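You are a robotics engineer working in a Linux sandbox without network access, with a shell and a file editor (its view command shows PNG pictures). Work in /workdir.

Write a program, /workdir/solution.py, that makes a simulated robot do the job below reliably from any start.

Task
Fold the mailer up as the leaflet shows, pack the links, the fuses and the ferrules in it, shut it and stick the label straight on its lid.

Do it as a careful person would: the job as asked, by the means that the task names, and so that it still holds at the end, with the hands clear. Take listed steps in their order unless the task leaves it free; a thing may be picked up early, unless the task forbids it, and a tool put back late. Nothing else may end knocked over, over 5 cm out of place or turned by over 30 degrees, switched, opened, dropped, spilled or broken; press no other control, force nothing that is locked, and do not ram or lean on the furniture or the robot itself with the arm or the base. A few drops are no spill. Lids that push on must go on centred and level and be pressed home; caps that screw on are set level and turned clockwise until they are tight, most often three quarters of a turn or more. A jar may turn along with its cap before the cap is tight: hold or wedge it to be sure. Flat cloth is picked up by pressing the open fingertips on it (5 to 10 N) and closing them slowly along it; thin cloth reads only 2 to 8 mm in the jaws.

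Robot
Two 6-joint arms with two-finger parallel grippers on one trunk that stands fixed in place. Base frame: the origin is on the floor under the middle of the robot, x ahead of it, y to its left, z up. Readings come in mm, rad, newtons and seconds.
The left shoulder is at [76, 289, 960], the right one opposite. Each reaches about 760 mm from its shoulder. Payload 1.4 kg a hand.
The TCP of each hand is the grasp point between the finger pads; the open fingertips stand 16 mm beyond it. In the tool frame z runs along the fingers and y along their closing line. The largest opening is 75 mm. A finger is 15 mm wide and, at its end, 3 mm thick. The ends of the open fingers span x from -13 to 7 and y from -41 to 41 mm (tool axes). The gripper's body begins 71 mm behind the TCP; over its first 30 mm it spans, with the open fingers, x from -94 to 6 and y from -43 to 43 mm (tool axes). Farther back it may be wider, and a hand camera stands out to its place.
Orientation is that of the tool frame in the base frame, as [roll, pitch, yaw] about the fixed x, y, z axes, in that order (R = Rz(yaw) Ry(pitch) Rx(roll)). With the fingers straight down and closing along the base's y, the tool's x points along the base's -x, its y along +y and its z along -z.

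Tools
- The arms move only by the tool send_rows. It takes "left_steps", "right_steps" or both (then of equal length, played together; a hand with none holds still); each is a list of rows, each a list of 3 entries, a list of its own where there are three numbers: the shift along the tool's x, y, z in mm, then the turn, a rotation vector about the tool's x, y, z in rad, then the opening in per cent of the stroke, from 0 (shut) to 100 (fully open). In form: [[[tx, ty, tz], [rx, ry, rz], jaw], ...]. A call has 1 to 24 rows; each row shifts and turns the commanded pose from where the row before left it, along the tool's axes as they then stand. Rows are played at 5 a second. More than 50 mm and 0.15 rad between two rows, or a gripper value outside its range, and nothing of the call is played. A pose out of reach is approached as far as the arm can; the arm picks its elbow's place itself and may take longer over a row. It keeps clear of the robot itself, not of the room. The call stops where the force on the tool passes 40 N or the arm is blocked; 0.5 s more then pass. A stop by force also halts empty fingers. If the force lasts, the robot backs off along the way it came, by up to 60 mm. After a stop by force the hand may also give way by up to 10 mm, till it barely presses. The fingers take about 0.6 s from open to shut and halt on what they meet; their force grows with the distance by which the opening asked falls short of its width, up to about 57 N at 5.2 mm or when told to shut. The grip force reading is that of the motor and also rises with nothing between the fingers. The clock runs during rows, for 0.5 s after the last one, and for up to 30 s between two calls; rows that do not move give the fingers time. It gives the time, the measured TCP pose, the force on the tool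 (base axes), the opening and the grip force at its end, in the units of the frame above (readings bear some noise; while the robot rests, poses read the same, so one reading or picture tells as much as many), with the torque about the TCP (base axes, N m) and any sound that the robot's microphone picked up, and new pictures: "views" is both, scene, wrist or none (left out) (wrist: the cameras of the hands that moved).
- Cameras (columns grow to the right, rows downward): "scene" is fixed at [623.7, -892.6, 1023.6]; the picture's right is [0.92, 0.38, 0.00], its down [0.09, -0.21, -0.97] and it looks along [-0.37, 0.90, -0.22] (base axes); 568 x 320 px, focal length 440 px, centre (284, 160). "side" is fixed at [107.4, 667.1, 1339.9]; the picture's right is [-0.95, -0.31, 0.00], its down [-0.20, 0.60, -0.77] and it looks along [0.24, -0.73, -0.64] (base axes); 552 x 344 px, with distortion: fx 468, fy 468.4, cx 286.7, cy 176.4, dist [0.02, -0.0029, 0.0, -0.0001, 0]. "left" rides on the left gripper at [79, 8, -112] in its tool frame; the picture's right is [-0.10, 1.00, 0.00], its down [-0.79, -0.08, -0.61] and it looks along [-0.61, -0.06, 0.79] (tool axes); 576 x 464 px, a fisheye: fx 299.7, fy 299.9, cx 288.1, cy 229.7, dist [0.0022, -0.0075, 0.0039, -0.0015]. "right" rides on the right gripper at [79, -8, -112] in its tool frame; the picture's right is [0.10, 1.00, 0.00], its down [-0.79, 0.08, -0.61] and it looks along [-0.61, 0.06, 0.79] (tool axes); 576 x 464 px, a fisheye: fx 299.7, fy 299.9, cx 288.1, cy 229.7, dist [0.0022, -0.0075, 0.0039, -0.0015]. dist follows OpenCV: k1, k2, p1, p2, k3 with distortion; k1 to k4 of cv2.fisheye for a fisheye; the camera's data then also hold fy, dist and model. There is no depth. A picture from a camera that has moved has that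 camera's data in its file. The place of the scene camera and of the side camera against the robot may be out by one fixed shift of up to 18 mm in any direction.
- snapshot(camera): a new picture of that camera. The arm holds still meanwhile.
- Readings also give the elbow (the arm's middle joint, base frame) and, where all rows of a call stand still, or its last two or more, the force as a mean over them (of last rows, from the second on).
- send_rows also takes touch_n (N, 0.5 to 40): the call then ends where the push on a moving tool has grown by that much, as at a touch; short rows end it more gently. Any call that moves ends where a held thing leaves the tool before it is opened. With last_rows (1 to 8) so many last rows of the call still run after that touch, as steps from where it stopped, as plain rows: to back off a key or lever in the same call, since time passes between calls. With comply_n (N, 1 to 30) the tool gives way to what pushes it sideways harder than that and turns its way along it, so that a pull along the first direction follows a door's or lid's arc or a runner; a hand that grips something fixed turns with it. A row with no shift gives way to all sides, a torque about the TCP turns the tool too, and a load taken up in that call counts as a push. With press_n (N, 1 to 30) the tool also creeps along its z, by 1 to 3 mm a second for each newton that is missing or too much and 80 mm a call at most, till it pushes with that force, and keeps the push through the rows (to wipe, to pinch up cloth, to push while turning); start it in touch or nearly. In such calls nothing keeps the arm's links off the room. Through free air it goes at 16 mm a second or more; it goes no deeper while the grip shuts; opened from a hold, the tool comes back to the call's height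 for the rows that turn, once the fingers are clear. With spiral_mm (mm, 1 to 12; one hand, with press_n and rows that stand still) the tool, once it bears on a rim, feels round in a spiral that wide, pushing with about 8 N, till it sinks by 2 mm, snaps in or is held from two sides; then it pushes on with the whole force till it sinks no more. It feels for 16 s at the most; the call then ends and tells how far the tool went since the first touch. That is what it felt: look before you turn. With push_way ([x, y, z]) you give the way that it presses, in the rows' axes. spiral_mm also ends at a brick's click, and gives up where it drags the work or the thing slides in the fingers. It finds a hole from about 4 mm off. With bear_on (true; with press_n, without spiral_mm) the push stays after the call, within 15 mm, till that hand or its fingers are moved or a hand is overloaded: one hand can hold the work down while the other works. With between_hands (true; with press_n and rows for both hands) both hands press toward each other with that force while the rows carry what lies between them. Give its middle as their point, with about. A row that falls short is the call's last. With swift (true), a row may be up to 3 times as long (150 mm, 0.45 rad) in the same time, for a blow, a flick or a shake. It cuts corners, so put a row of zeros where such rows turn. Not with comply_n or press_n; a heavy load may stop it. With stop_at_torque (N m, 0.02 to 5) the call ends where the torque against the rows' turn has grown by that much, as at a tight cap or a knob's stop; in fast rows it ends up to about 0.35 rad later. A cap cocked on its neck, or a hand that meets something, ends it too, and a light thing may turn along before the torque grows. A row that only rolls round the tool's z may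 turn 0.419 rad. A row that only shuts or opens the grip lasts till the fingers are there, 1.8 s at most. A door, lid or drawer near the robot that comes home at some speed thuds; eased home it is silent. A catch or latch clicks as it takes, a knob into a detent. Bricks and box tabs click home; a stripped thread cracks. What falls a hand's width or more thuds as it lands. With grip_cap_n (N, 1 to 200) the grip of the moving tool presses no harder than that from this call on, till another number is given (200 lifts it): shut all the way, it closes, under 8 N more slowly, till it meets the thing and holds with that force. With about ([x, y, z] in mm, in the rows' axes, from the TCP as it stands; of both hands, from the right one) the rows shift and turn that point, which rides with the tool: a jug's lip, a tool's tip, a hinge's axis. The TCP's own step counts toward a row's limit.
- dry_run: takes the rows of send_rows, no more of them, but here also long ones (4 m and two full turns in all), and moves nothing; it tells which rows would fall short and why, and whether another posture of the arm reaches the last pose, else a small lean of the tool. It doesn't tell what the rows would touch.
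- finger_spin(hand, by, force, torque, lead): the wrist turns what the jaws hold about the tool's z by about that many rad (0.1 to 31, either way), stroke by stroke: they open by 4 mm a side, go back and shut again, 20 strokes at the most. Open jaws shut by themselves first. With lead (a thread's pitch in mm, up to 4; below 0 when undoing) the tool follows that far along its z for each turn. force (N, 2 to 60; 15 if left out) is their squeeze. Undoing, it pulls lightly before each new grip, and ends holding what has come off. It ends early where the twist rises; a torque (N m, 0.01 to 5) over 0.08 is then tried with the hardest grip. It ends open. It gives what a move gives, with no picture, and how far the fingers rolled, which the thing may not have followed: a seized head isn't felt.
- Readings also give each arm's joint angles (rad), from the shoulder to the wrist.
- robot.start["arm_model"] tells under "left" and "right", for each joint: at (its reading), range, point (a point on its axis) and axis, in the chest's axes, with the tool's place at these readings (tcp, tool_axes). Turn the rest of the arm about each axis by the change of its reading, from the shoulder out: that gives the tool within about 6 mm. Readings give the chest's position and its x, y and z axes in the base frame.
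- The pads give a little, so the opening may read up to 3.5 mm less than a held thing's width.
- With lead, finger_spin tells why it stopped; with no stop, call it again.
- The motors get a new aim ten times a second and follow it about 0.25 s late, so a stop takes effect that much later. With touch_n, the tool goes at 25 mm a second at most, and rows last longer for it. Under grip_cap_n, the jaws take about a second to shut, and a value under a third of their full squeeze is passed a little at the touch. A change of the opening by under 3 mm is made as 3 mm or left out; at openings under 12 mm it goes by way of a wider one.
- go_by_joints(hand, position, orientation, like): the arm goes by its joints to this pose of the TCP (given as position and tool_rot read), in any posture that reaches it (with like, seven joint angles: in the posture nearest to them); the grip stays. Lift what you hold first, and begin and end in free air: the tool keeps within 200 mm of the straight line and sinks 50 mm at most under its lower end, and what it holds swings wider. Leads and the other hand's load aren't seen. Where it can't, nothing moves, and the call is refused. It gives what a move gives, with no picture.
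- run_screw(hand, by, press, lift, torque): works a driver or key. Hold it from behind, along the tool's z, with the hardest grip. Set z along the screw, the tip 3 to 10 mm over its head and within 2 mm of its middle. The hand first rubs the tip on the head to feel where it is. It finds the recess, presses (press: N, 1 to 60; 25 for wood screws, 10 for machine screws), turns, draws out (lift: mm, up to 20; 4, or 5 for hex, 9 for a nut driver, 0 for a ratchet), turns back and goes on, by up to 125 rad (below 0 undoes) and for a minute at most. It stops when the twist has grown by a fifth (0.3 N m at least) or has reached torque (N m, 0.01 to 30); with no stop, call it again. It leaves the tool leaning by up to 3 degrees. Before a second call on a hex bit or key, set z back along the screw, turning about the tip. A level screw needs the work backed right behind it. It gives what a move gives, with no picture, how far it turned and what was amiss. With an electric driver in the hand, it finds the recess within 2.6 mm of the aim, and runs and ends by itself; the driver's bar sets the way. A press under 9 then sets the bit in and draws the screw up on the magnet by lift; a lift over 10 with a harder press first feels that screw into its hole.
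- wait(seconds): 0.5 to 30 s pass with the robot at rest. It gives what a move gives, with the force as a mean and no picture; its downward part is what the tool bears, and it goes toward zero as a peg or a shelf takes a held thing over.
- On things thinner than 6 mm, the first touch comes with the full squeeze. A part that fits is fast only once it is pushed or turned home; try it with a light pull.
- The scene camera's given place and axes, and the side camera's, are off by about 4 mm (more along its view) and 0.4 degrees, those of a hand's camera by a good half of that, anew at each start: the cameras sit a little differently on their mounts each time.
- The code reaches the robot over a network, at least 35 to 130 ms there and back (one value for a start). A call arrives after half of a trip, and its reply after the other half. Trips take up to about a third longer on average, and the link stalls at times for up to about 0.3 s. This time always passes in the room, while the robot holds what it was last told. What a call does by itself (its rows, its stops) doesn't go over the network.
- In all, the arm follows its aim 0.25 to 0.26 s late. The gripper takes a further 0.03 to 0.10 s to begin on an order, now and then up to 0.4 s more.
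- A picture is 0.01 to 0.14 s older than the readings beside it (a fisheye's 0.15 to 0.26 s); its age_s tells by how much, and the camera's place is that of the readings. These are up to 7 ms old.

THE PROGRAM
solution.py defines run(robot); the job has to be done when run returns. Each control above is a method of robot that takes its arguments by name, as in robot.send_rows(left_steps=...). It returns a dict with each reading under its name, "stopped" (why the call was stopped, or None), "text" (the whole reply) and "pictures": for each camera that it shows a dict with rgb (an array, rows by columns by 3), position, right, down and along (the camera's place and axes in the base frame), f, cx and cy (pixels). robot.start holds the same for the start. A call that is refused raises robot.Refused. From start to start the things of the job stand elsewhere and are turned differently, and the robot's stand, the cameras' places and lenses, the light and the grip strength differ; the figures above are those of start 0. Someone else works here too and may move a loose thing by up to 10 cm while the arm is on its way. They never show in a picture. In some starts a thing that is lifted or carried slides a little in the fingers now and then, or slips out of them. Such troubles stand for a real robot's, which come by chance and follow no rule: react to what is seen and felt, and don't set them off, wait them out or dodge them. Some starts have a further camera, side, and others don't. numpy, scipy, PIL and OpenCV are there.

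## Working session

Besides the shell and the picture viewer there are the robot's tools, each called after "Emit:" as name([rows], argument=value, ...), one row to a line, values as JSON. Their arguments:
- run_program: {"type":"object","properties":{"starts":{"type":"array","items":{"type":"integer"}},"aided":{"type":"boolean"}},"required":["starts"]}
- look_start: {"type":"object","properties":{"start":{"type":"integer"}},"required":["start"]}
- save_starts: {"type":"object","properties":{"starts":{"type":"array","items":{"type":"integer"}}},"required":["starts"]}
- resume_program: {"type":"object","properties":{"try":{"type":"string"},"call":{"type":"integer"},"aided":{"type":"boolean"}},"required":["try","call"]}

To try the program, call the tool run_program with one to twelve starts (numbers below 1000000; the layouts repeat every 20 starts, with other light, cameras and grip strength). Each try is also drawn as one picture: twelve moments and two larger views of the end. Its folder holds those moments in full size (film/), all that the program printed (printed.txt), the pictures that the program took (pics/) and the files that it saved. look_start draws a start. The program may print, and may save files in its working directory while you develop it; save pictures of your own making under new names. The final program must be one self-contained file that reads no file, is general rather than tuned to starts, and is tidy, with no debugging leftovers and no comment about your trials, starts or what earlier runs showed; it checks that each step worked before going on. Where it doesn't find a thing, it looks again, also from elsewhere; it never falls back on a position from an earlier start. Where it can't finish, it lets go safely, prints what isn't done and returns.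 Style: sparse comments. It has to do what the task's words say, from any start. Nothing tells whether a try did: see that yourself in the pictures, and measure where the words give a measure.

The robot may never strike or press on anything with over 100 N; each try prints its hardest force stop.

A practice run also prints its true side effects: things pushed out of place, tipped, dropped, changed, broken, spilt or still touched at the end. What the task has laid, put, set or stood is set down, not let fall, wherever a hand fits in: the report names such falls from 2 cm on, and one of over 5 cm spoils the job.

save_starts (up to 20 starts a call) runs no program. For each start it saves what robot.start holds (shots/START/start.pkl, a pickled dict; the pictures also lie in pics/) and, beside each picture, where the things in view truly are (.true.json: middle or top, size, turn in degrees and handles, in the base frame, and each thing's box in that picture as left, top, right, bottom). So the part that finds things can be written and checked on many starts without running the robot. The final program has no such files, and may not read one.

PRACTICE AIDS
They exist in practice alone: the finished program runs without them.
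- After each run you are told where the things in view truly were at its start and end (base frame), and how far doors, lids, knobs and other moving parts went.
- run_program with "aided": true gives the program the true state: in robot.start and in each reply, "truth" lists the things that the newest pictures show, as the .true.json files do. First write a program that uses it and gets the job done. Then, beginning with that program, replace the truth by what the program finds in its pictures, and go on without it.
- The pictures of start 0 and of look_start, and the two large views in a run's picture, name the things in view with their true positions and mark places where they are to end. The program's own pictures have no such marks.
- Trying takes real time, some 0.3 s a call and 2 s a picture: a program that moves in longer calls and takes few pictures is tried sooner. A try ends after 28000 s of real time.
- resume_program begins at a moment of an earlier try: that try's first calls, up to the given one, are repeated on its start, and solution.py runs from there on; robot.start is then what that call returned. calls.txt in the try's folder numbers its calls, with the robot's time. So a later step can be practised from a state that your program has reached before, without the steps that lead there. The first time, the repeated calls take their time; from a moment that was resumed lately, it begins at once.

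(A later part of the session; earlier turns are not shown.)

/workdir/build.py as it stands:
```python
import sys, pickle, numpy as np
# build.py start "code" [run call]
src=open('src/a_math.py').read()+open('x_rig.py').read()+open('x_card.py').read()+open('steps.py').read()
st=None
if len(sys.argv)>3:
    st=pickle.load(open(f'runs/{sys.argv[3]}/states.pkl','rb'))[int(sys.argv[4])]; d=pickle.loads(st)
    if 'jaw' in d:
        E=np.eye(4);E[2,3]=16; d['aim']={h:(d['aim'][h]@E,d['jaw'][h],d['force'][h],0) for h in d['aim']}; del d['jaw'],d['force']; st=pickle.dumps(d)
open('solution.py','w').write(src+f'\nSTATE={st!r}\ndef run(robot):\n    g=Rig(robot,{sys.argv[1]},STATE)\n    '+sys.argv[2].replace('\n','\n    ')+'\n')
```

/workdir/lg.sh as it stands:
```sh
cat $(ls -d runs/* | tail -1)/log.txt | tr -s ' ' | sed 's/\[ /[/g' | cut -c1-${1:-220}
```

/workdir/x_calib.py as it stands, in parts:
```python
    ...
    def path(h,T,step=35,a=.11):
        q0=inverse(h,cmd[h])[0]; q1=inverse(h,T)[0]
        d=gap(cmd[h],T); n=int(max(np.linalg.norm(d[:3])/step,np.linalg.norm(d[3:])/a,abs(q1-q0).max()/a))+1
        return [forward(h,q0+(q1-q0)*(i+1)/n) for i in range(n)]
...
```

```bash
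cd /workdir && ./lg.sh 200
```

```text
66 r e[-1 0 -1] F[-4 0 0] [1 -1] -1 back=79 front=82 Llid_wing=15 
67 r e[-2 0 -1] F[-1 -1 6] [1 -1] -1 back=79 front=82 Llid_wing=15 
68 pinned r e[-1 0 0] F[-2 -13 4] l e[-9 4 -2] F[2 3 26] [1 -1] -1 back=79 front=82 Llid_wing=15 
69 creased r e[-2 0 -7] F[1 -2 0] [1 -1] -1 back=79 front=82 Llid_wing=15 Rinner=55 Rwall_top=13 
70 let r e[0 1 -1] F[-2 -1 -2] l e[-9 6 -4] F[1 0 24] [1 -1] -1 back=79 front=82 Rinner=25 
71 r e[-2 0 -2] F[0 0 1] [0 0] -1 back=79 front=82 Rinner=25 
73 stood r e[1 1 1] F[-2 -3 0] [0 0] -1 front=82 Rfront_ear=95 Rinner=49 Router=85 Rwall_top=10 
74 over r e[-4 -1 -4] F[-1 -3 1] [0 0] -1 front=82 Rback_ear=92 Rfront_ear=95 Rinner=87 Router=90 Rwall_top=13 
75 down r e[0 -4 -3] F[0 -1 3] [0 0] -1 front=82 Rback_ear=90 Rfront_ear=90 Rinner=135 Router=90 Rwall_top=11 
76 near r e[2 0 7] F[-2 0 0] [0 -2] -1 front=82 Rback_ear=90 Rfront_ear=90 Rinner=122 Router=90 Rwall_top=48 LEFT
77 squeezed r e[3 -3 5] F[-3 -4 6] [1 -1] -1 front=82 Rback_ear=90 Rfront_ear=90 Rinner=122 Router=90 Rwall_top=57 
78 low r e[-2 -1 1] F[-1 0 3] [5 -1] 2 front=82 Rback_ear=90 Rfront_ear=90 Rinner=121 Router=90 Rwall_top=55 
79 light r e[-2 -2 1] F[-1 0 3] [5 -1] 2 front=82 Rback_ear=90 Rfront_ear=90 Rinner=120 Router=90 Rwall_top=60 
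80 palm10 r e[0 -3 2] F[-3 -2 13] [6 -1] 2 front=82 Rback_ear=90 Rfront_ear=90 Rinner=117 Router=90 Rwall_top=63 
[19.9 83.2 18.5] 9.5
81 palm20 r e[-1 -4 2] F[-5 -1 22] [6 -1] 2 front=82 Rback_ear=90 Rfront_ear=90 Rinner=115 Router=90 Rwall_top=65 
[19. 83.8 17.5] 9.3
82 both r e[-1 -4 1] F[-6 -3 24] [6 -1] 2 front=82 Rback_ear=90 Rfront_ear=90 Rinner=115 Router=90 Rwall_top=65 
83 eased r e[1 3 1] F[2 3 -2] [6 -1] 2 back=80 Rback_ear=89 Rfront_ear=90 Rinner=114 Router=90 Rwall_top=55 
84 off r e[-1 0 -2] F[0 0 -2] [3 -2] 0 back=80 front=82 Rfront_ear=90 Rinner=73 Rwall_top=37 
85 snap scene [3 -2] 0 back=80 front=82 Rfront_ear=90 Rinner=73 Rwall_top=37 
```

```bash
cd /workdir && python3 build.py 16 "g.look(); h=R; g.at={h:(6,0,-80)}
w=lambda z,jaw,F=0,**k: g.way(h,(20,79.7,z),38,0,180,jaw,force=(.2*F,0,-F),**{'step':5,**k})
g.go({h:[w(21,15),w(21,15),w(21,12)]},'loose',views='wrist',grip_cap_n=4)
F=12
while F<38:
    g.go({h:[w(15,12,F)]*3},f'palm{F}',views='wrist'); log(g.local(h),g.r[h+'_gripper_width'])
    f=np.linalg.norm(g.r[h+'_force'])
    if f>34: break
    F+=10 if f<20 else 4
g.wait(10); g.go({h:[w(15,12,F)]*2},'waited',views='wrist')
g.go({h:[w(15,0,F)]*6},'both',views='wrist',grip_cap_n=50)
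g.go({h:[w(19,0),w(19,20),w(28,20)]},'eased',views='wrist'); g.at={}; side_off(g,h)" 041_start16 79
```

```text
(no output)
```

Emit:
resume_program(try="041_start16", call=79, aided=true)

```text
start 16: the program crashed; ended at 321 s after 9 calls; force stops 1, the hardest at 45 N; side effects: mb box right side is still touched; mb box right inner is still touched; mb box right roll is still touched; picture: runs/042_start16/film.png
truly, at the start (base frame, mm): mailer middle [324.0, 10.0, 721.0], turned -87.0 degrees; links middle [565.0, -179.0, 737.0], turned -4.0 degrees; mailer inside top [328.0, 10.0, 723.0], turned -87.0 degrees; fuses middle [560.0, -257.0, 737.0], turned -4.0 degrees; ferrules middle [554.0, -334.0, 737.0], turned -4.0 degrees; label middle [441.0, 424.0, 795.0], turned -91.0 degrees; mailer left outer wall middle [318.0, 129.0, 721.0], turned to -0.0 degrees (shut 90.0, open 0.0); mailer left wall top middle [316.0, 168.0, 721.0], turned to -0.0 degrees (shut 90.0, open 0.0); mailer left back ear middle [404.0, 117.0, 721.0], turned to 0.0 degrees (shut 90.0, open 0.0); mailer left front ear middle [233.0, 109.0, 721.0], turned to -0.0 degrees (shut 90.0, open 0.0); mailer left inner wall middle [314.0, 206.0, 721.0], turned to -0.0 degrees (shut 90.0, open 0.0); mailer back wall middle [411.0, 15.0, 721.0], turned to -0.0 degrees (shut 90.0, open 0.0); mailer front wall middle [237.0, 6.0, 721.0], turned to 0.0 degrees (shut 90.0, open 0.0); mailer left lid wing middle [491.0, 117.0, 721.0], turned to 0.0 degrees (shut 90.0, open 0.0); mailer lid middle [496.0, 19.0, 721.0], turned to -0.0 degrees (shut 90.0, open 0.0); mailer right outer wall middle [330.0, -109.0, 721.0], turned to -0.0 degrees (shut 90.0, open 0.0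)
truly, at the end (base frame, mm): mailer middle [384.0, 9.0, 722.0], turned -86.0 degrees; links middle [565.0, -179.0, 737.0], turned -4.0 degrees; mailer inside top [388.0, 10.0, 723.0], turned -86.0 degrees; fuses middle [560.0, -257.0, 737.0], turned -4.0 degrees; ferrules middle [554.0, -334.0, 737.0], turned -4.0 degrees; label middle [441.0, 424.0, 795.0], turned -91.0 degrees; mailer right outer wall middle [389.0, -73.0, 757.0], turned to 90.3 degrees (shut 90.0, open 0.0); mailer right inner wall middle [389.0, -67.0, 760.0], turned to 109.8 degrees (shut 90.0, open 0.0); mailer right back ear middle [424.0, -68.0, 759.0], turned to 89.8 degrees (shut 90.0, open 0.0); mailer right front ear middle [356.0, -73.0, 758.0], turned to 89.8 degrees (shut 90.0, open 0.0); mailer right wall top middle [389.0, -70.0, 794.0], turned to 70.3 degrees (shut 90.0, open 0.0); mailer left outer wall middle [375.0, 128.0, 722.0], turned to 0.1 degrees (shut 90.0, open 0.0); mailer left front ear middle [320.0, 108.0, 755.0], turned to -1.1 degrees (shut 90.0, open 0.0); mailer left back ear middle [434.0, 116.0, 755.0], turned to -1.1 degrees (shut 90.0, open 0.0); mailer left wall top middle [372.0, 167.0, 722.0], turned to 0.5 degrees (shut 90.0, open 0.0); mailer front wall middle [327.0, 5.0, 756.0], turned to 82.0 degrees (shut 90.0, open 0.0)
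truly, parts that move: mailer left outer wall turns from 90 (shut) to 0 (open) degrees: -0 at the start, -0 to 0.2 on the way, 0.1 at the end; mailer left wall top turns from 90 (shut) to 0 (open) degrees: -0 at the start, -0 to 0.5 on the way, 0.5 at the end; mailer left back ear turns from 90 (shut) to 0 (open) degrees: 0 at the start, -1.1 to 0 on the way, -1.1 at the end; mailer left front ear turns from 90 (shut) to 0 (open) degrees: -0 at the start, -1.1 to -0 on the way, -1.1 at the end; mailer left inner wall turns from 90 (shut) to 0 (open) degrees: -0 at the start, -0 to 0.1 on the way, 0.1 at the end; mailer back wall turns from 90 (shut) to 0 (open) degrees: -0 at the start, -0 to 79.2 on the way, 79.1 at the end; mailer front wall turns from 90 (shut) to 0 (open) degrees: 0 at the start, 0 to 92.9 on the way, 82 at the end; mailer left lid wing turns from 90 (shut) to 0 (open) degrees: 0 at the start, 0 to 26.8 on the way, 14.8 at the end
short
```

```bash
cd /workdir && ./lg.sh 200
```

```text
80 loose r e[0 0 -1] F[0 0 0] [4 1] 4 front=82 Rback_ear=90 Rfront_ear=90 Rinner=120 Router=90 Rwall_top=57 
81 palm12 r e[-1 -1 2] F[-4 -2 17] [4 1] 4 front=82 Rback_ear=90 Rfront_ear=90 Rinner=114 Router=90 Rwall_top=64 
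[19.2 80.3 17.1] 12.0
82 palm22 r e[-1 -1 1] F[-6 -1 26] [4 1] 4 front=82 Rback_ear=90 Rfront_ear=90 Rinner=111 Router=90 Rwall_top=67 
[19.2 81.1 16.4] 12.0
83 palm26 r e[-1 -2 0] F[-6 0 28] [4 1] 4 front=82 Rback_ear=90 Rfront_ear=90 Rinner=110 Router=90 Rwall_top=68 
[18.6 81.6 15.4] 12.0
84 palm30 r e[-3 -3 -3] F[-6 1 29] [4 1] 4 front=82 Rback_ear=89 Rfront_ear=90 Rinner=109 Router=90 Rwall_top=69 
[17.1 83.2 11.8] 11.8
85 palm34 r e[-5 -5 -5] F[-7 0 33] [4 1] 4 front=82 Rback_ear=90 Rfront_ear=89 Rinner=108 Router=90 Rwall_top=70 
[15. 84.7 10.3] 11.8
87 waited r e[-5 -5 -5] F[-7 -2 37] [4 1] 4 front=82 Rback_ear=90 Rfront_ear=90 Rinner=108 Router=90 Rwall_top=70 
88 both r e[1 -1 3] F[-1 -1 2] stopped in row 1 (right hand): the force on the tool passed its limit at 45 N (the readings are from after the stop); the commanded pose is now the measured one [5 1] 4 
```

```bash
cd /workdir
grep -n "^4[0-4] " runs/033_start16/log.txt | cut -c1-150; python3 build.py 16 "h=L
at=flap(g,h,(-51.5,-25),(-1,0),cam=90,step=6,back=8,out=25)
for a,f in ((148,3.4),(156,3.4),(160,6),(162,10)):
    g.go({h:[at(a,57,-4,f)]*2},f'{a}',views='wrist')
g.wait(8)
g.go({h:[at(a,57,-4,step=10) for a in (140,120,100,80,70)]},'off',views='wrist')" 033_start16 42
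```

```text
2:41 up l e[-4  1  4] F[-5  3  2]  [0 0] -1  back=76 front=86 
3:42 140 l e[ 0 -3  4] F[-6  2  5]  [0 0] -1  back=76 front=137 Rfront_ear=-2 
4:44 off l e[-1  0  2] F[ 2 -2 -2]  [0 0] -1  back=76 front=82 
```

Emit:
resume_program(try="033_start16", call=42, aided=true)

```text
start 16: the program ran to its end; ended at 163 s after 6 calls; force stops 0; side effects: mb box right side is still touched; picture: runs/043_start16/film.png
truly, at the start (base frame, mm): mailer middle [324.0, 10.0, 721.0], turned -87.0 degrees; links middle [565.0, -179.0, 737.0], turned -4.0 degrees; mailer inside top [328.0, 10.0, 723.0], turned -87.0 degrees; fuses middle [560.0, -257.0, 737.0], turned -4.0 degrees; ferrules middle [554.0, -334.0, 737.0], turned -4.0 degrees; label middle [441.0, 424.0, 795.0], turned -91.0 degrees; mailer left outer wall middle [318.0, 129.0, 721.0], turned to -0.0 degrees (shut 90.0, open 0.0); mailer left wall top middle [316.0, 168.0, 721.0], turned to -0.0 degrees (shut 90.0, open 0.0); mailer left back ear middle [404.0, 117.0, 721.0], turned to 0.0 degrees (shut 90.0, open 0.0); mailer left front ear middle [233.0, 109.0, 721.0], turned to -0.0 degrees (shut 90.0, open 0.0); mailer left inner wall middle [314.0, 206.0, 721.0], turned to -0.0 degrees (shut 90.0, open 0.0); mailer back wall middle [411.0, 15.0, 721.0], turned to -0.0 degrees (shut 90.0, open 0.0); mailer front wall middle [237.0, 6.0, 721.0], turned to 0.0 degrees (shut 90.0, open 0.0); mailer left lid wing middle [491.0, 117.0, 721.0], turned to 0.0 degrees (shut 90.0, open 0.0); mailer lid middle [496.0, 19.0, 721.0], turned to -0.0 degrees (shut 90.0, open 0.0); mailer right outer wall middle [330.0, -109.0, 721.0], turned to -0.0 degrees (shut 90.0, open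 0.0)
truly, at the end (base frame, mm): mailer middle [373.0, 10.0, 722.0], turned -91.0 degrees; links middle [565.0, -179.0, 737.0], turned -4.0 degrees; mailer inside top [377.0, 9.0, 723.0], turned -91.0 degrees; fuses middle [560.0, -257.0, 737.0], turned -4.0 degrees; ferrules middle [554.0, -334.0, 737.0], turned -4.0 degrees; label middle [441.0, 424.0, 795.0], turned -91.0 degrees; mailer right wall top middle [370.0, -148.0, 721.0], turned to 0.6 degrees (shut 90.0, open 0.0); mailer right outer wall middle [371.0, -109.0, 721.0], turned to -0.0 degrees (shut 90.0, open 0.0); mailer front wall middle [323.0, 11.0, 757.0], turned to 91.9 degrees (shut 90.0, open 0.0); mailer right inner wall middle [369.0, -186.0, 722.0], turned to 0.1 degrees (shut 90.0, open 0.0); mailer right front ear middle [311.0, -90.0, 756.0], turned to -26.0 degrees (shut 90.0, open 0.0); mailer right back ear middle [431.0, -94.0, 754.0], turned to -1.1 degrees (shut 90.0, open 0.0); mailer left front ear middle [315.0, 111.0, 756.0], turned to -26.0 degrees (shut 90.0, open 0.0); mailer back wall middle [433.0, 8.0, 756.0], turned to 76.3 degrees (shut 90.0, open 0.0); mailer right lid wing middle [450.0, -90.0, 838.0], turned to 0.1 degrees (shut 90.0, open 0.0); mailer lid middle [453.0, 8.0, 839.0], turned to 0.8 degrees (shut 90.0, open 0.0)
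truly, parts that move: mailer left outer wall turns from 90 (shut) to 0 (open) degrees: -0 at the start, -0 to 0.1 on the way, 0.1 at the end; mailer left wall top turns from 90 (shut) to 0 (open) degrees: -0 at the start, -0.1 to -0 on the way, -0.1 at the end; mailer left back ear turns from 90 (shut) to 0 (open) degrees: 0 at the start, -3.9 to 0 on the way, -1.2 at the end; mailer left front ear turns from 90 (shut) to 0 (open) degrees: -0 at the start, -56.2 to -0 on the way, -26 at the end; mailer left inner wall turns from 90 (shut) to 0 (open) degrees: -0 at the start, -0 to 0.1 on the way, 0.1 at the end; mailer back wall turns from 90 (shut) to 0 (open) degrees: -0 at the start, -0 to 137.4 on the way, 76.3 at the end; mailer front wall turns from 90 (shut) to 0 (open) degrees: 0 at the start, 0 to 156.4 on the way, 91.9 at the end; mailer left lid wing turns from 90 (shut) to 0 (open) degrees: 0 at the start, 0 to 64.8 on the way, 27.4 at the end
```

```bash
cd /workdir && ./lg.sh 200
```

```text
43 148 l e[-3 -3 7] F[-5 2 6] [0 0] -1 back=76 front=140 Lfront_ear=-6 Rfront_ear=-6 
44 156 l e[-6 -3 12] F[-6 3 10] [0 0] -1 back=76 front=142 Lfront_ear=-10 Rfront_ear=-11 
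45 160 l e[-6 -3 12] F[-7 2 13] [0 0] -1 back=76 front=145 Lfront_ear=-16 Rfront_ear=-16 
46 162 l e[-5 -2 11] F[-6 2 16] [0 0] -1 back=76 front=148 Lfront_ear=-23 Rfront_ear=-23 
48 off l e[0 1 0] F[2 -2 0] [0 0] -1 back=76 front=92 Lfront_ear=-26 Rfront_ear=-26 
```

```bash
cd /workdir
cat layouts.py | head -12; python3 - <<'E'
import sys; sys.path.insert(0,'.')
import json,glob,numpy as np
for s in range(20):
    T={}
    for f in glob.glob(f'shots/{s}/**/*.true.json',recursive=True):
        d=json.load(open(f)); d=d if isinstance(d,list) else d.get('things',d)
        for t in d: T[t['name']]=t
    o=f'{s:2d} '
    for n in ('mailer','label','links','fuses','ferrules'):
        t=T.get(n); o+=f"| {t['centre'][0]:4.0f} {t['centre'][1]:4.0f} "+(f"{t['yaw']+90*(n in('mailer','label')):3.0f} " if n in('mailer','label','links') else '') if t else '|  ?  '
    print(o)
E
```

```text
import json,glob,numpy as np,cv2
from flatfit import HALF
def things(s):
    th={}
    for f in glob.glob(f'shots/{s}/pics/*.true.json'):
        for x in json.load(open(f))['things']: th[x['name']]=x
    return th
if __name__=='__main__':
    print({k:{a:b for a,b in v.items() if a!='box'} for k,v in things(0).items() if not k.startswith('mailer ') })
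    ims=[]
    for s in range(20):
        th=things(s); im=np.full((300,420,3),255,np.uint8); px=lambda P:np.int32(np.c_[210-P[:,1]*.38,300-P[:,0]*.38])
 0 |  279   31 -21 |  397  340  -1 |  483 -191   5 |  489 -269 |  495 -346 
 1 |  307  -41  13 |  393  342   0 |  493 -207  -4 |  488 -284 |  482 -362 
 2 |  270  -45 -22 |  396  298  -1 |  463 -273   3 |  467 -351 |  470 -429 
 3 |  246   37 -14 |  377  401   2 |  511 -176  -8 |  501 -253 |  490 -331 
 4 |  412  105  25 |  474  366   1 |  583 -169  -5 |  576 -247 |  569 -324 
 5 |  351    0  10 |  442  405  -1 |  543 -144  -4 |  537 -222 |  531 -300 
 6 |  301   89   2 |  403  416  -1 |  503 -129 -11 |  489 -206 |  475 -282 
 7 |  414  -27  -5 |  486  326   1 |  561 -272   0 |  561 -350 |  561 -428 
 8 |  301   21   1 |  445  427  -2 |  514 -378 -96 |  436 -370 |  358 -362 
 9 |  366  -40  21 |  498  264  -2 |  618 -279  -8 |  607 -356 |  595 -434 
10 |  333   52  32 |  377  363   0 |  489 -227   0 |  489 -305 |  488 -383 
11 |  290  -90  17 |  378  376   0 |  505 -209  -1 |  503 -286 |  501 -364 
12 |  424   65 -17 |  494  417   0 |  577 -173  -4 |  572 -251 |  567 -329 
13 |  317  -21  22 |  433  360   2 |  535 -149  -1 |  533 -227 |  532 -305 
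14 |  377  -18  11 |  485  410  -1 |  598 -155  -5 |  591 -233 |  584 -310 
15 |  354  -14  20 |  451  272   0 |  528 -247  12 |  544 -324 |  560 -400 
16 |  324   10   3 |  441  424  -1 |  565 -179  -4 |  560 -257 |  554 -334 
17 |  381  100  27 |  446  469  -1 |  594 -335 -93 |  517 -331 |  439 -327 
18 |  373  -69   7 |  484  376  -1 |  608 -224   0 |  608 -302 |  608 -380 
19 |  256   53  29 |  385  390   1 |  487 -166  -3 |  483 -244 |  480 -322 
```

```bash
cd /workdir && wc -l *.py src/*.py
```

```text
     9 build.py
    13 calib1.py
    30 calib2.py
    35 calib3.py
    46 coll.py
    14 coll2.py
    35 d.py
    22 e1.py
    15 e2.py
    13 fing.py
    59 flatfit.py
    25 geo.py
    22 layouts.py
    16 mont.py
   130 rep.py
    45 scan.py
   425 solution.py
   178 steps.py
    83 steps_old.py
    31 steps_v2.py
     8 t.py
    39 x_calib.py
    27 x_card.py
    82 x_rig.py
   128 src/a_math.py
  1530 total
```

```bash
cd /workdir && cat src/a_math.py x_rig.py x_card.py build.py
```

```text
import math

import cv2
import numpy as np
from scipy.ndimage import map_coordinates
from scipy.spatial.transform import Rotation

HANDS = ('left', 'right')
UP = np.array([0.0, 0.0, 1.0])
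TIP = 16.0


# ---------------------------------------------------------------- geometry

def unit(v):
    v = np.asarray(v, float)
    return v / np.linalg.norm(v)


def rot(v):
    return cv2.Rodrigues(np.asarray(v, float))[0]


def rotvec(R):
    return Rotation.from_matrix(R).as_rotvec()


def pose(p=(0, 0, 0), R=None):
    T = np.eye(4)
    T[:3, 3] = p
    if R is not None:
        T[:3, :3] = R
    return T


def inv(T):
    return pose(-T[:3, :3].T @ T[:3, 3], T[:3, :3].T)


def apply(T, P):
    return np.asarray(P, float) @ T[:3, :3].T + T[:3, 3]


def screw(point, axis, angle):
    R = rot(np.asarray(axis, float) * angle)
    return pose(point - R @ point, R)


def twist(x):
    return pose(x[:3], rot(x[3:6]))


def gap(A, B):
    return np.r_[B[:3, 3] - A[:3, 3], rotvec(B[:3, :3] @ A[:3, :3].T)]


def blend(A, B, s):
    d = gap(A, B) * s
    return pose(A[:3, 3] + d[:3], rot(d[3:]) @ A[:3, :3])


def axes(z, x):
    z = unit(z)
    x = unit(x - z * np.dot(x, z))
    return np.c_[x, np.cross(z, x), z]


def flat(x, y, z, yaw):
    return pose((x, y, z), rot(UP * yaw))


def yaw_of(T):
    return math.atan2(T[1, 0], T[0, 0])


def wrap(a):
    return (a + math.pi) % (2 * math.pi) - math.pi


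# -------------------------------------------------------------- kinematics

SIDE = {'left': 1, 'right': -1}
JOINT_AT = np.array([[60, 0, 919.1], [80, 0, 960], [80, 0, 1224], [325, 0, 1284], [399, 0, 1323.5], [434.3, 0, 1284]])
JOINT_ZERO = np.array([0, 0, math.pi / 2, 0, math.pi / 2, 0])
JOINT_LOW = np.array([-2.583, -1.535, 0.035, -1.535, 0.035, -2.059])
JOINT_HIGH = np.array([3.019, 2.059, 3.054, 1.535, 3.106, 2.059])
TOOL_ZERO = pose((565.3, 0, 1240), axes((1, 0, 0), (0, 0, -1)))
UPPER, FORE, FORE_TILT = 264.0, math.hypot(245, 60), math.atan2(60, 245)


def chain(hand, q):
    """The tool's pose, and each joint's point and axis, at joint angles q."""
    s = SIDE[hand]
    ways = np.array([[0, 0, -s], [0, 1, 0], [0, 1, 0], [0, 1, 0], [0, 0, s], [-s, 0, 0]], float)
    T = pose((0, 300 * s, 0))
    points, turned = [], []
    for at, way, angle in zip(JOINT_AT, ways, q - JOINT_ZERO):
        points.append(apply(T, at))
        turned.append(T[:3, :3] @ way)
        T = T @ screw(at, way, angle)
    return T @ TOOL_ZERO, np.array(points), np.array(turned)


def forward(hand, q):
    return chain(hand, q)[0]


def inverse(hand, T):
    """Elbow-up joint angles for a tool pose, and their least margin to a limit (negative: out of reach)."""
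    s = SIDE[hand]
    w = apply(T, (-44, 0, -166.3)) - (60, 300 * s, 960)
    heading = math.atan2(w[1], w[0])
    R = rot(-UP * heading) @ T[:3, :3]
    z = R[:, 2]
    pitch = math.atan2(-z[2], z[0])
    pitch += 2 * math.pi * (pitch < -2)
    swing = math.asin(np.clip(z[1], -1, 1))
    x = rot(-UP * swing) @ rot((0, -pitch, 0)) @ R[:, 0]
    roll = math.atan2(x[1], -x[2])
    r = math.hypot(w[0], w[1]) - 20 - 74 * math.cos(pitch)
    h = w[2] + 74 * math.sin(pitch)
    c = (r * r + h * h - UPPER ** 2 - FORE ** 2) / (2 * UPPER * FORE)
    bend = math.acos(np.clip(c, -1, 1))
    lean = math.atan2(r, h) - math.atan2(FORE * math.sin(bend), UPPER + FORE * math.cos(bend))
    elbow = bend + FORE_TILT
    q = np.array([-s * heading, lean, elbow, pitch - lean - elbow + math.pi / 2, math.pi / 2 + s * swing, -s * roll])
    margin = min((q - JOINT_LOW).min(), (JOINT_HIGH - q).min(), (0.97 - c) * 2)
    return q, margin

import pickle, time
from collections import namedtuple
np.set_printoptions(precision=1,suppress=True,linewidth=170)
CAL={(5, 'left'): [-0.0316, 0.0394, -0.0487, 0.0764, -0.0246, 0.0254], (5, 'right'): [-0.0056, -0.0014, 0.015, -0.0087, 0.0009, 0.0071], (16, 'left'): [0.0022, 0.0198, -0.0296, 0.0491, 0.0488, -0.0018], (16, 'right'): [-0.0058, -0.0256, 0.0434, -0.0517, -0.0282, -0.0335],(0,'left'):[0]*6,(0,'right'):[0]*6}
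FRICTION=np.array([3,12,7,5,7,5.5])*1e-3
KP=np.array([80,80,80,10,10,10.])
LOG=open('log.txt','w')
def log(*a): print(*a,file=LOG,flush=True)
def rd(r,h): return pose(r[h+'_position'],Rotation.from_euler('xyz',r[h+'_tool_rot']).as_matrix())
D=math.radians
sind=lambda a:math.sin(D(a))
cosd=lambda a:math.cos(D(a))
tand=lambda a:math.tan(D(a))
L,R=HANDS
OTHER={L:R,R:L}
END=pose((0,0,TIP))
Way=namedtuple('Way','T jaw force step')
class Rig:
    def __init__(s,robot,start,state=None):
        s.robot=robot; s.off={h:np.array(CAL[start,h]) for h in HANDS}; s.r=robot.start
        s.cmd={h:rd(s.r,h) for h in HANDS}; s.ff={h:np.zeros(6) for h in HANDS}
        s.aim={h:Way(s.tip(h),75.,np.zeros(3),20) for h in HANDS}; s.n=0; s.states={}; s.things={}; s.err=np.eye(4); s.M=None
        if state: s.__dict__.update(pickle.loads(state)); s.aim={h:Way(*s.aim[h]) for h in HANDS}
        s.note()
        if s.M is None: s.look()
    def note(s):
        for t in s.r.get('truth',[]): s.things[t['name']]=t
        s.states[s.n]=s.state()
        if not hasattr(type(s.robot),'shot'): pickle.dump(s.states,open('states.pkl','wb'))
    def state(s): return pickle.dumps({**{k:getattr(s,k) for k in ('cmd','ff','n','things','M')},'aim':{h:tuple(s.aim[h]) for h in HANDS}})
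    def look(s): m=s.things['mailer']; s.M=flat(*m['centre'][:2],721.4,D(m['yaw']+90))@s.err
    def angle(s,n): return s.things['mailer '+n]['now']
    def q(s,h): return inverse(h,rd(s.r,h))[0]
    def tip(s,h): return forward(h,s.q(h)+s.off[h])@END
    def way(s,h,p,back=0,out=0,cam=180,jaw=0,pad=0,force=(0,0,0),step=25):
        """Tips at p (u, outward, up); the hand leans back (to -u) and outward. pad=1/-1: p is the pad nearer to / farther from the outside-front."""
        m=np.array([1,SIDE[h],1]); Rm=axes(-m*(-tand(back),tand(out),1),m*(cosd(cam),sind(cam),0))
        y=Rm[:,1]*np.sign(Rm[:,1]@(m*(-1,1,0)))
        return Way(s.M@pose(m*p-pad*jaw/2*y,Rm),jaw,s.M[:3,:3]@(m*force),step)
    def expand(s,h,ways):
        out=[]; A=s.aim[h]
        for B in ways:
            d=gap(A.T,B.T); n=int(max(np.linalg.norm(d[:3])/(B.step or 10),np.linalg.norm(d[3:])/.105,abs(B.jaw-A.jaw)/20,np.linalg.norm(B.force-A.force)/3))+1
            out+=[Way(blend(A.T,B.T,t),A.jaw+(B.jaw-A.jaw)*t,A.force+(B.force-A.force)*t,B.step) for t in np.arange(1,n+1)/n]; A=B
        return out
    def go(s,paths,tag='',**kw):
        paths={h:s.expand(h,P) for h,P in paths.items()}; n=max(len(p) for p in paths.values()); txt=''; i=0
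        paths={h:P+[P[-1]]*(n-len(P)) for h,P in paths.items()}
        while i<n:
            rows={}
            for h,P in paths.items():
                rows[h]=[]; last=inverse(h,s.aim[h].T@inv(END))[0]
                for w in P[i:i+24]:
                    q,m=inverse(h,w.T@inv(END))
                    if m<0: log('LIMIT',h,tag,q.round(2).tolist(),round(m,2))
                    s.ff[h]=np.clip(s.ff[h]+4*(q-last),-FRICTION,FRICTION); last=q
                    _,PP,AA=chain(h,q); dq=np.cross(AA,apply(w.T,getattr(s,'at',{}).get(h,(0,0,0)))-PP)@w.force/1000/KP
                    E=inv(s.cmd[h])@forward(h,q-s.off[h]+s.ff[h]+dq); x=np.r_[E[:3,3],rotvec(E[:3,:3])]
                    x/=max(1,np.linalg.norm(x[:3])/49,np.linalg.norm(x[3:])/.148)
                    rows[h].append([list(x[:3]),list(x[3:]),w.jaw/.75]); s.cmd[h]=s.cmd[h]@twist(x)
            s.r=s.robot.send_rows(**{h+'_steps':rows[h] for h in paths},**{k:v for k,v in kw.items() if k!='views' or i+24>=n}); s.n+=1
            txt+=' '.join(l for l in s.r['text'].split('\n') if not l.startswith(('left_','right_','left joints','right joints','clock','chest','stopped')))
            why=s.r['stopped'] or ''; i+=int(why.split('row ')[1].split()[0]) if 'held thing' in why else 24
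            for h,P in paths.items():
                s.aim[h]=P[min(i,n)-1]
                if why: s.cmd[h]=rd(s.r,h)
            if 'held thing' in why: txt+=' LEFT'; s.r['stopped']=None
            elif why or 'out of reach' in s.r['text']:
                s.note(); s.report(paths,tag,txt); raise SystemExit('short')
            s.note()
        s.report(paths,tag,txt)
        if tag and hasattr(type(s.robot),'shot'): s.robot.shot(tag)
    def report(s,hands,tag,extra=''):
        if getattr(s,'quiet',0) and not extra.strip(): return
        Mi=inv(s.M); txt=f'{s.n} {tag}'; m=s.things['mailer']
        for h in hands: txt+=f" {h[0]} e{np.int_((Mi[:3,:3]@gap(s.aim[h].T,s.tip(h))[:3]).round())} F{np.int_(np.round(s.r[h+'_force']))}"
        log(txt,s.r['stopped'] or '',np.int_(apply(Mi,m['centre'])[:2].round()),round(m['yaw']+90),m['tilt'] or '',' '.join(t['name'][7:].replace('left ','L').replace('right ','R').replace(' wall','').replace(' ','_')+f"={t['now']:.0f}" for t in sorted(s.r.get('truth',[]),key=lambda t:t['name']) if 'now' in t and abs(t['now'])>2),extra)
    def wait(s,t): s.r={**s.r,**s.robot.wait(seconds=t)}; s.n+=1; s.note()
    def snap(s,cam):
        s.r={**s.r,**s.robot.snapshot(camera=cam)}; s.n+=1; s.note(); s.report([],'snap '+cam)
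    def local(s,h): return apply(inv(s.M),s.tip(h)[:3,3])*(1,SIDE[h],1)
def mir(P): return [(u,-v) for u,v in P]
def rect(u0,u1,v0,v1): return [(u0,v0),(u1,v0),(u1,v1),(u0,v1)]
EAR=[(54.5,79.9),(57,127),(104,127),(119,103),(120.5,79.9)]
WING=[(125.5,72),(127,85),(131,95),(142,111),(155,124),(167,134),(194,134),(216,72)]
TUCK=[(222.4,68),(268,66.5),(281,61),(287,47)]
PAN={'base':(None,None,None,0,rect(-51.5,51.5,-83.1,83.1)),
 'front wall':('base',(-51.5,0),(0,1),160,rect(-122.4,-51.5,-79.9,79.9)),
 'back wall':('base',(51.5,0),(0,-1),160,rect(51.5,122.4,-79.9,79.9)),
 'lid':('back wall',(122.4,0),(0,-1),144,rect(122.4,222.4,-72,72)),
 'tuck flap':('lid',(222.4,0),(0,-1),136,TUCK+mir(TUCK)[::-1])}
for n,s in (('left',1),('right',-1)):
    m=lambda P,a=1:[(a*u,s*v) for u,v in P]
    PAN.update({n+' front ear':('front wall',(0,s*79.9),(s,0),66,m(EAR,-1)),n+' back ear':('back wall',(0,s*79.9),(s,0),66,m(EAR)),
     n+' lid wing':('lid',(0,s*72),(s,0),90,m(WING)),n+' outer wall':('base',(0,s*83.1),(s,0),105,m(rect(-52.8,52.8,83.1,154.2))),
     n+' wall top':(n+' outer wall',(0,s*154.2),(s,0),97,m(rect(-48.5,48.5,154.2,161.1))),
     n+' inner wall':(n+' wall top',(0,s*161.1),(s,0),97,m([(-48.3,161.1),(48.3,161.1),(45.5,230),(-45.5,230)]))})

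def hinge_frame(name,ang):
    par,at,ax,_,_=PAN[name]
    return np.eye(4) if par is None else hinge_frame(par,ang)@screw(np.array([*at,0.]),np.array([*ax,0.]),D(ang.get(name,0)))
_d=np.arange(0,88,2.); _t=np.interp(_d,(0,16,30,50,68,87),(2,4.5,7,15,23,23.5)); _x=np.interp(_d,(0,16,30,50,68,76),(-3.5,-13,-22,-38,-62,-94))
SKIN=np.array([(x,y*t,-d,y) for d,t,x0 in zip(_d,_t,_x) for x in np.linspace(x0,6,5) for y in (1,-1)])
def touch(g,W,name,ang,gap=0,grow=0,side=-1):
    "W shifted along the panel's normal till the fingers are gap from its outer (side=-1) or inner face"
    F=g.M@hinge_frame(name,ang); P=apply(inv(F)@W.T,SKIN[:,:3]+SKIN[:,3:]*(0,W.jaw/2,0)); O=np.float32(PAN[name][4])
    on=np.array([cv2.pointPolygonTest(O,(p[0],p[1]),True) for p in P])>-grow
    return W._replace(T=pose(F[:3,2]*side*(1.4+gap-(P[on,2]*side).min()))@W.T) if on.any() else W
import sys, pickle, numpy as np
# build.py start "code" [run call]
src=open('src/a_math.py').read()+open('x_rig.py').read()+open('x_card.py').read()+open('steps.py').read()
st=None
if len(sys.argv)>3:
    st=pickle.load(open(f'runs/{sys.argv[3]}/states.pkl','rb'))[int(sys.argv[4])]; d=pickle.loads(st)
    if 'jaw' in d:
        E=np.eye(4);E[2,3]=16; d['aim']={h:(d['aim'][h]@E,d['jaw'][h],d['force'][h],0) for h in d['aim']}; del d['jaw'],d['force']; st=pickle.dumps(d)
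open('solution.py','w').write(src+f'\nSTATE={st!r}\ndef run(robot):\n    g=Rig(robot,{sys.argv[1]},STATE)\n    '+sys.argv[2].replace('\n','\n    ')+'\n')
```

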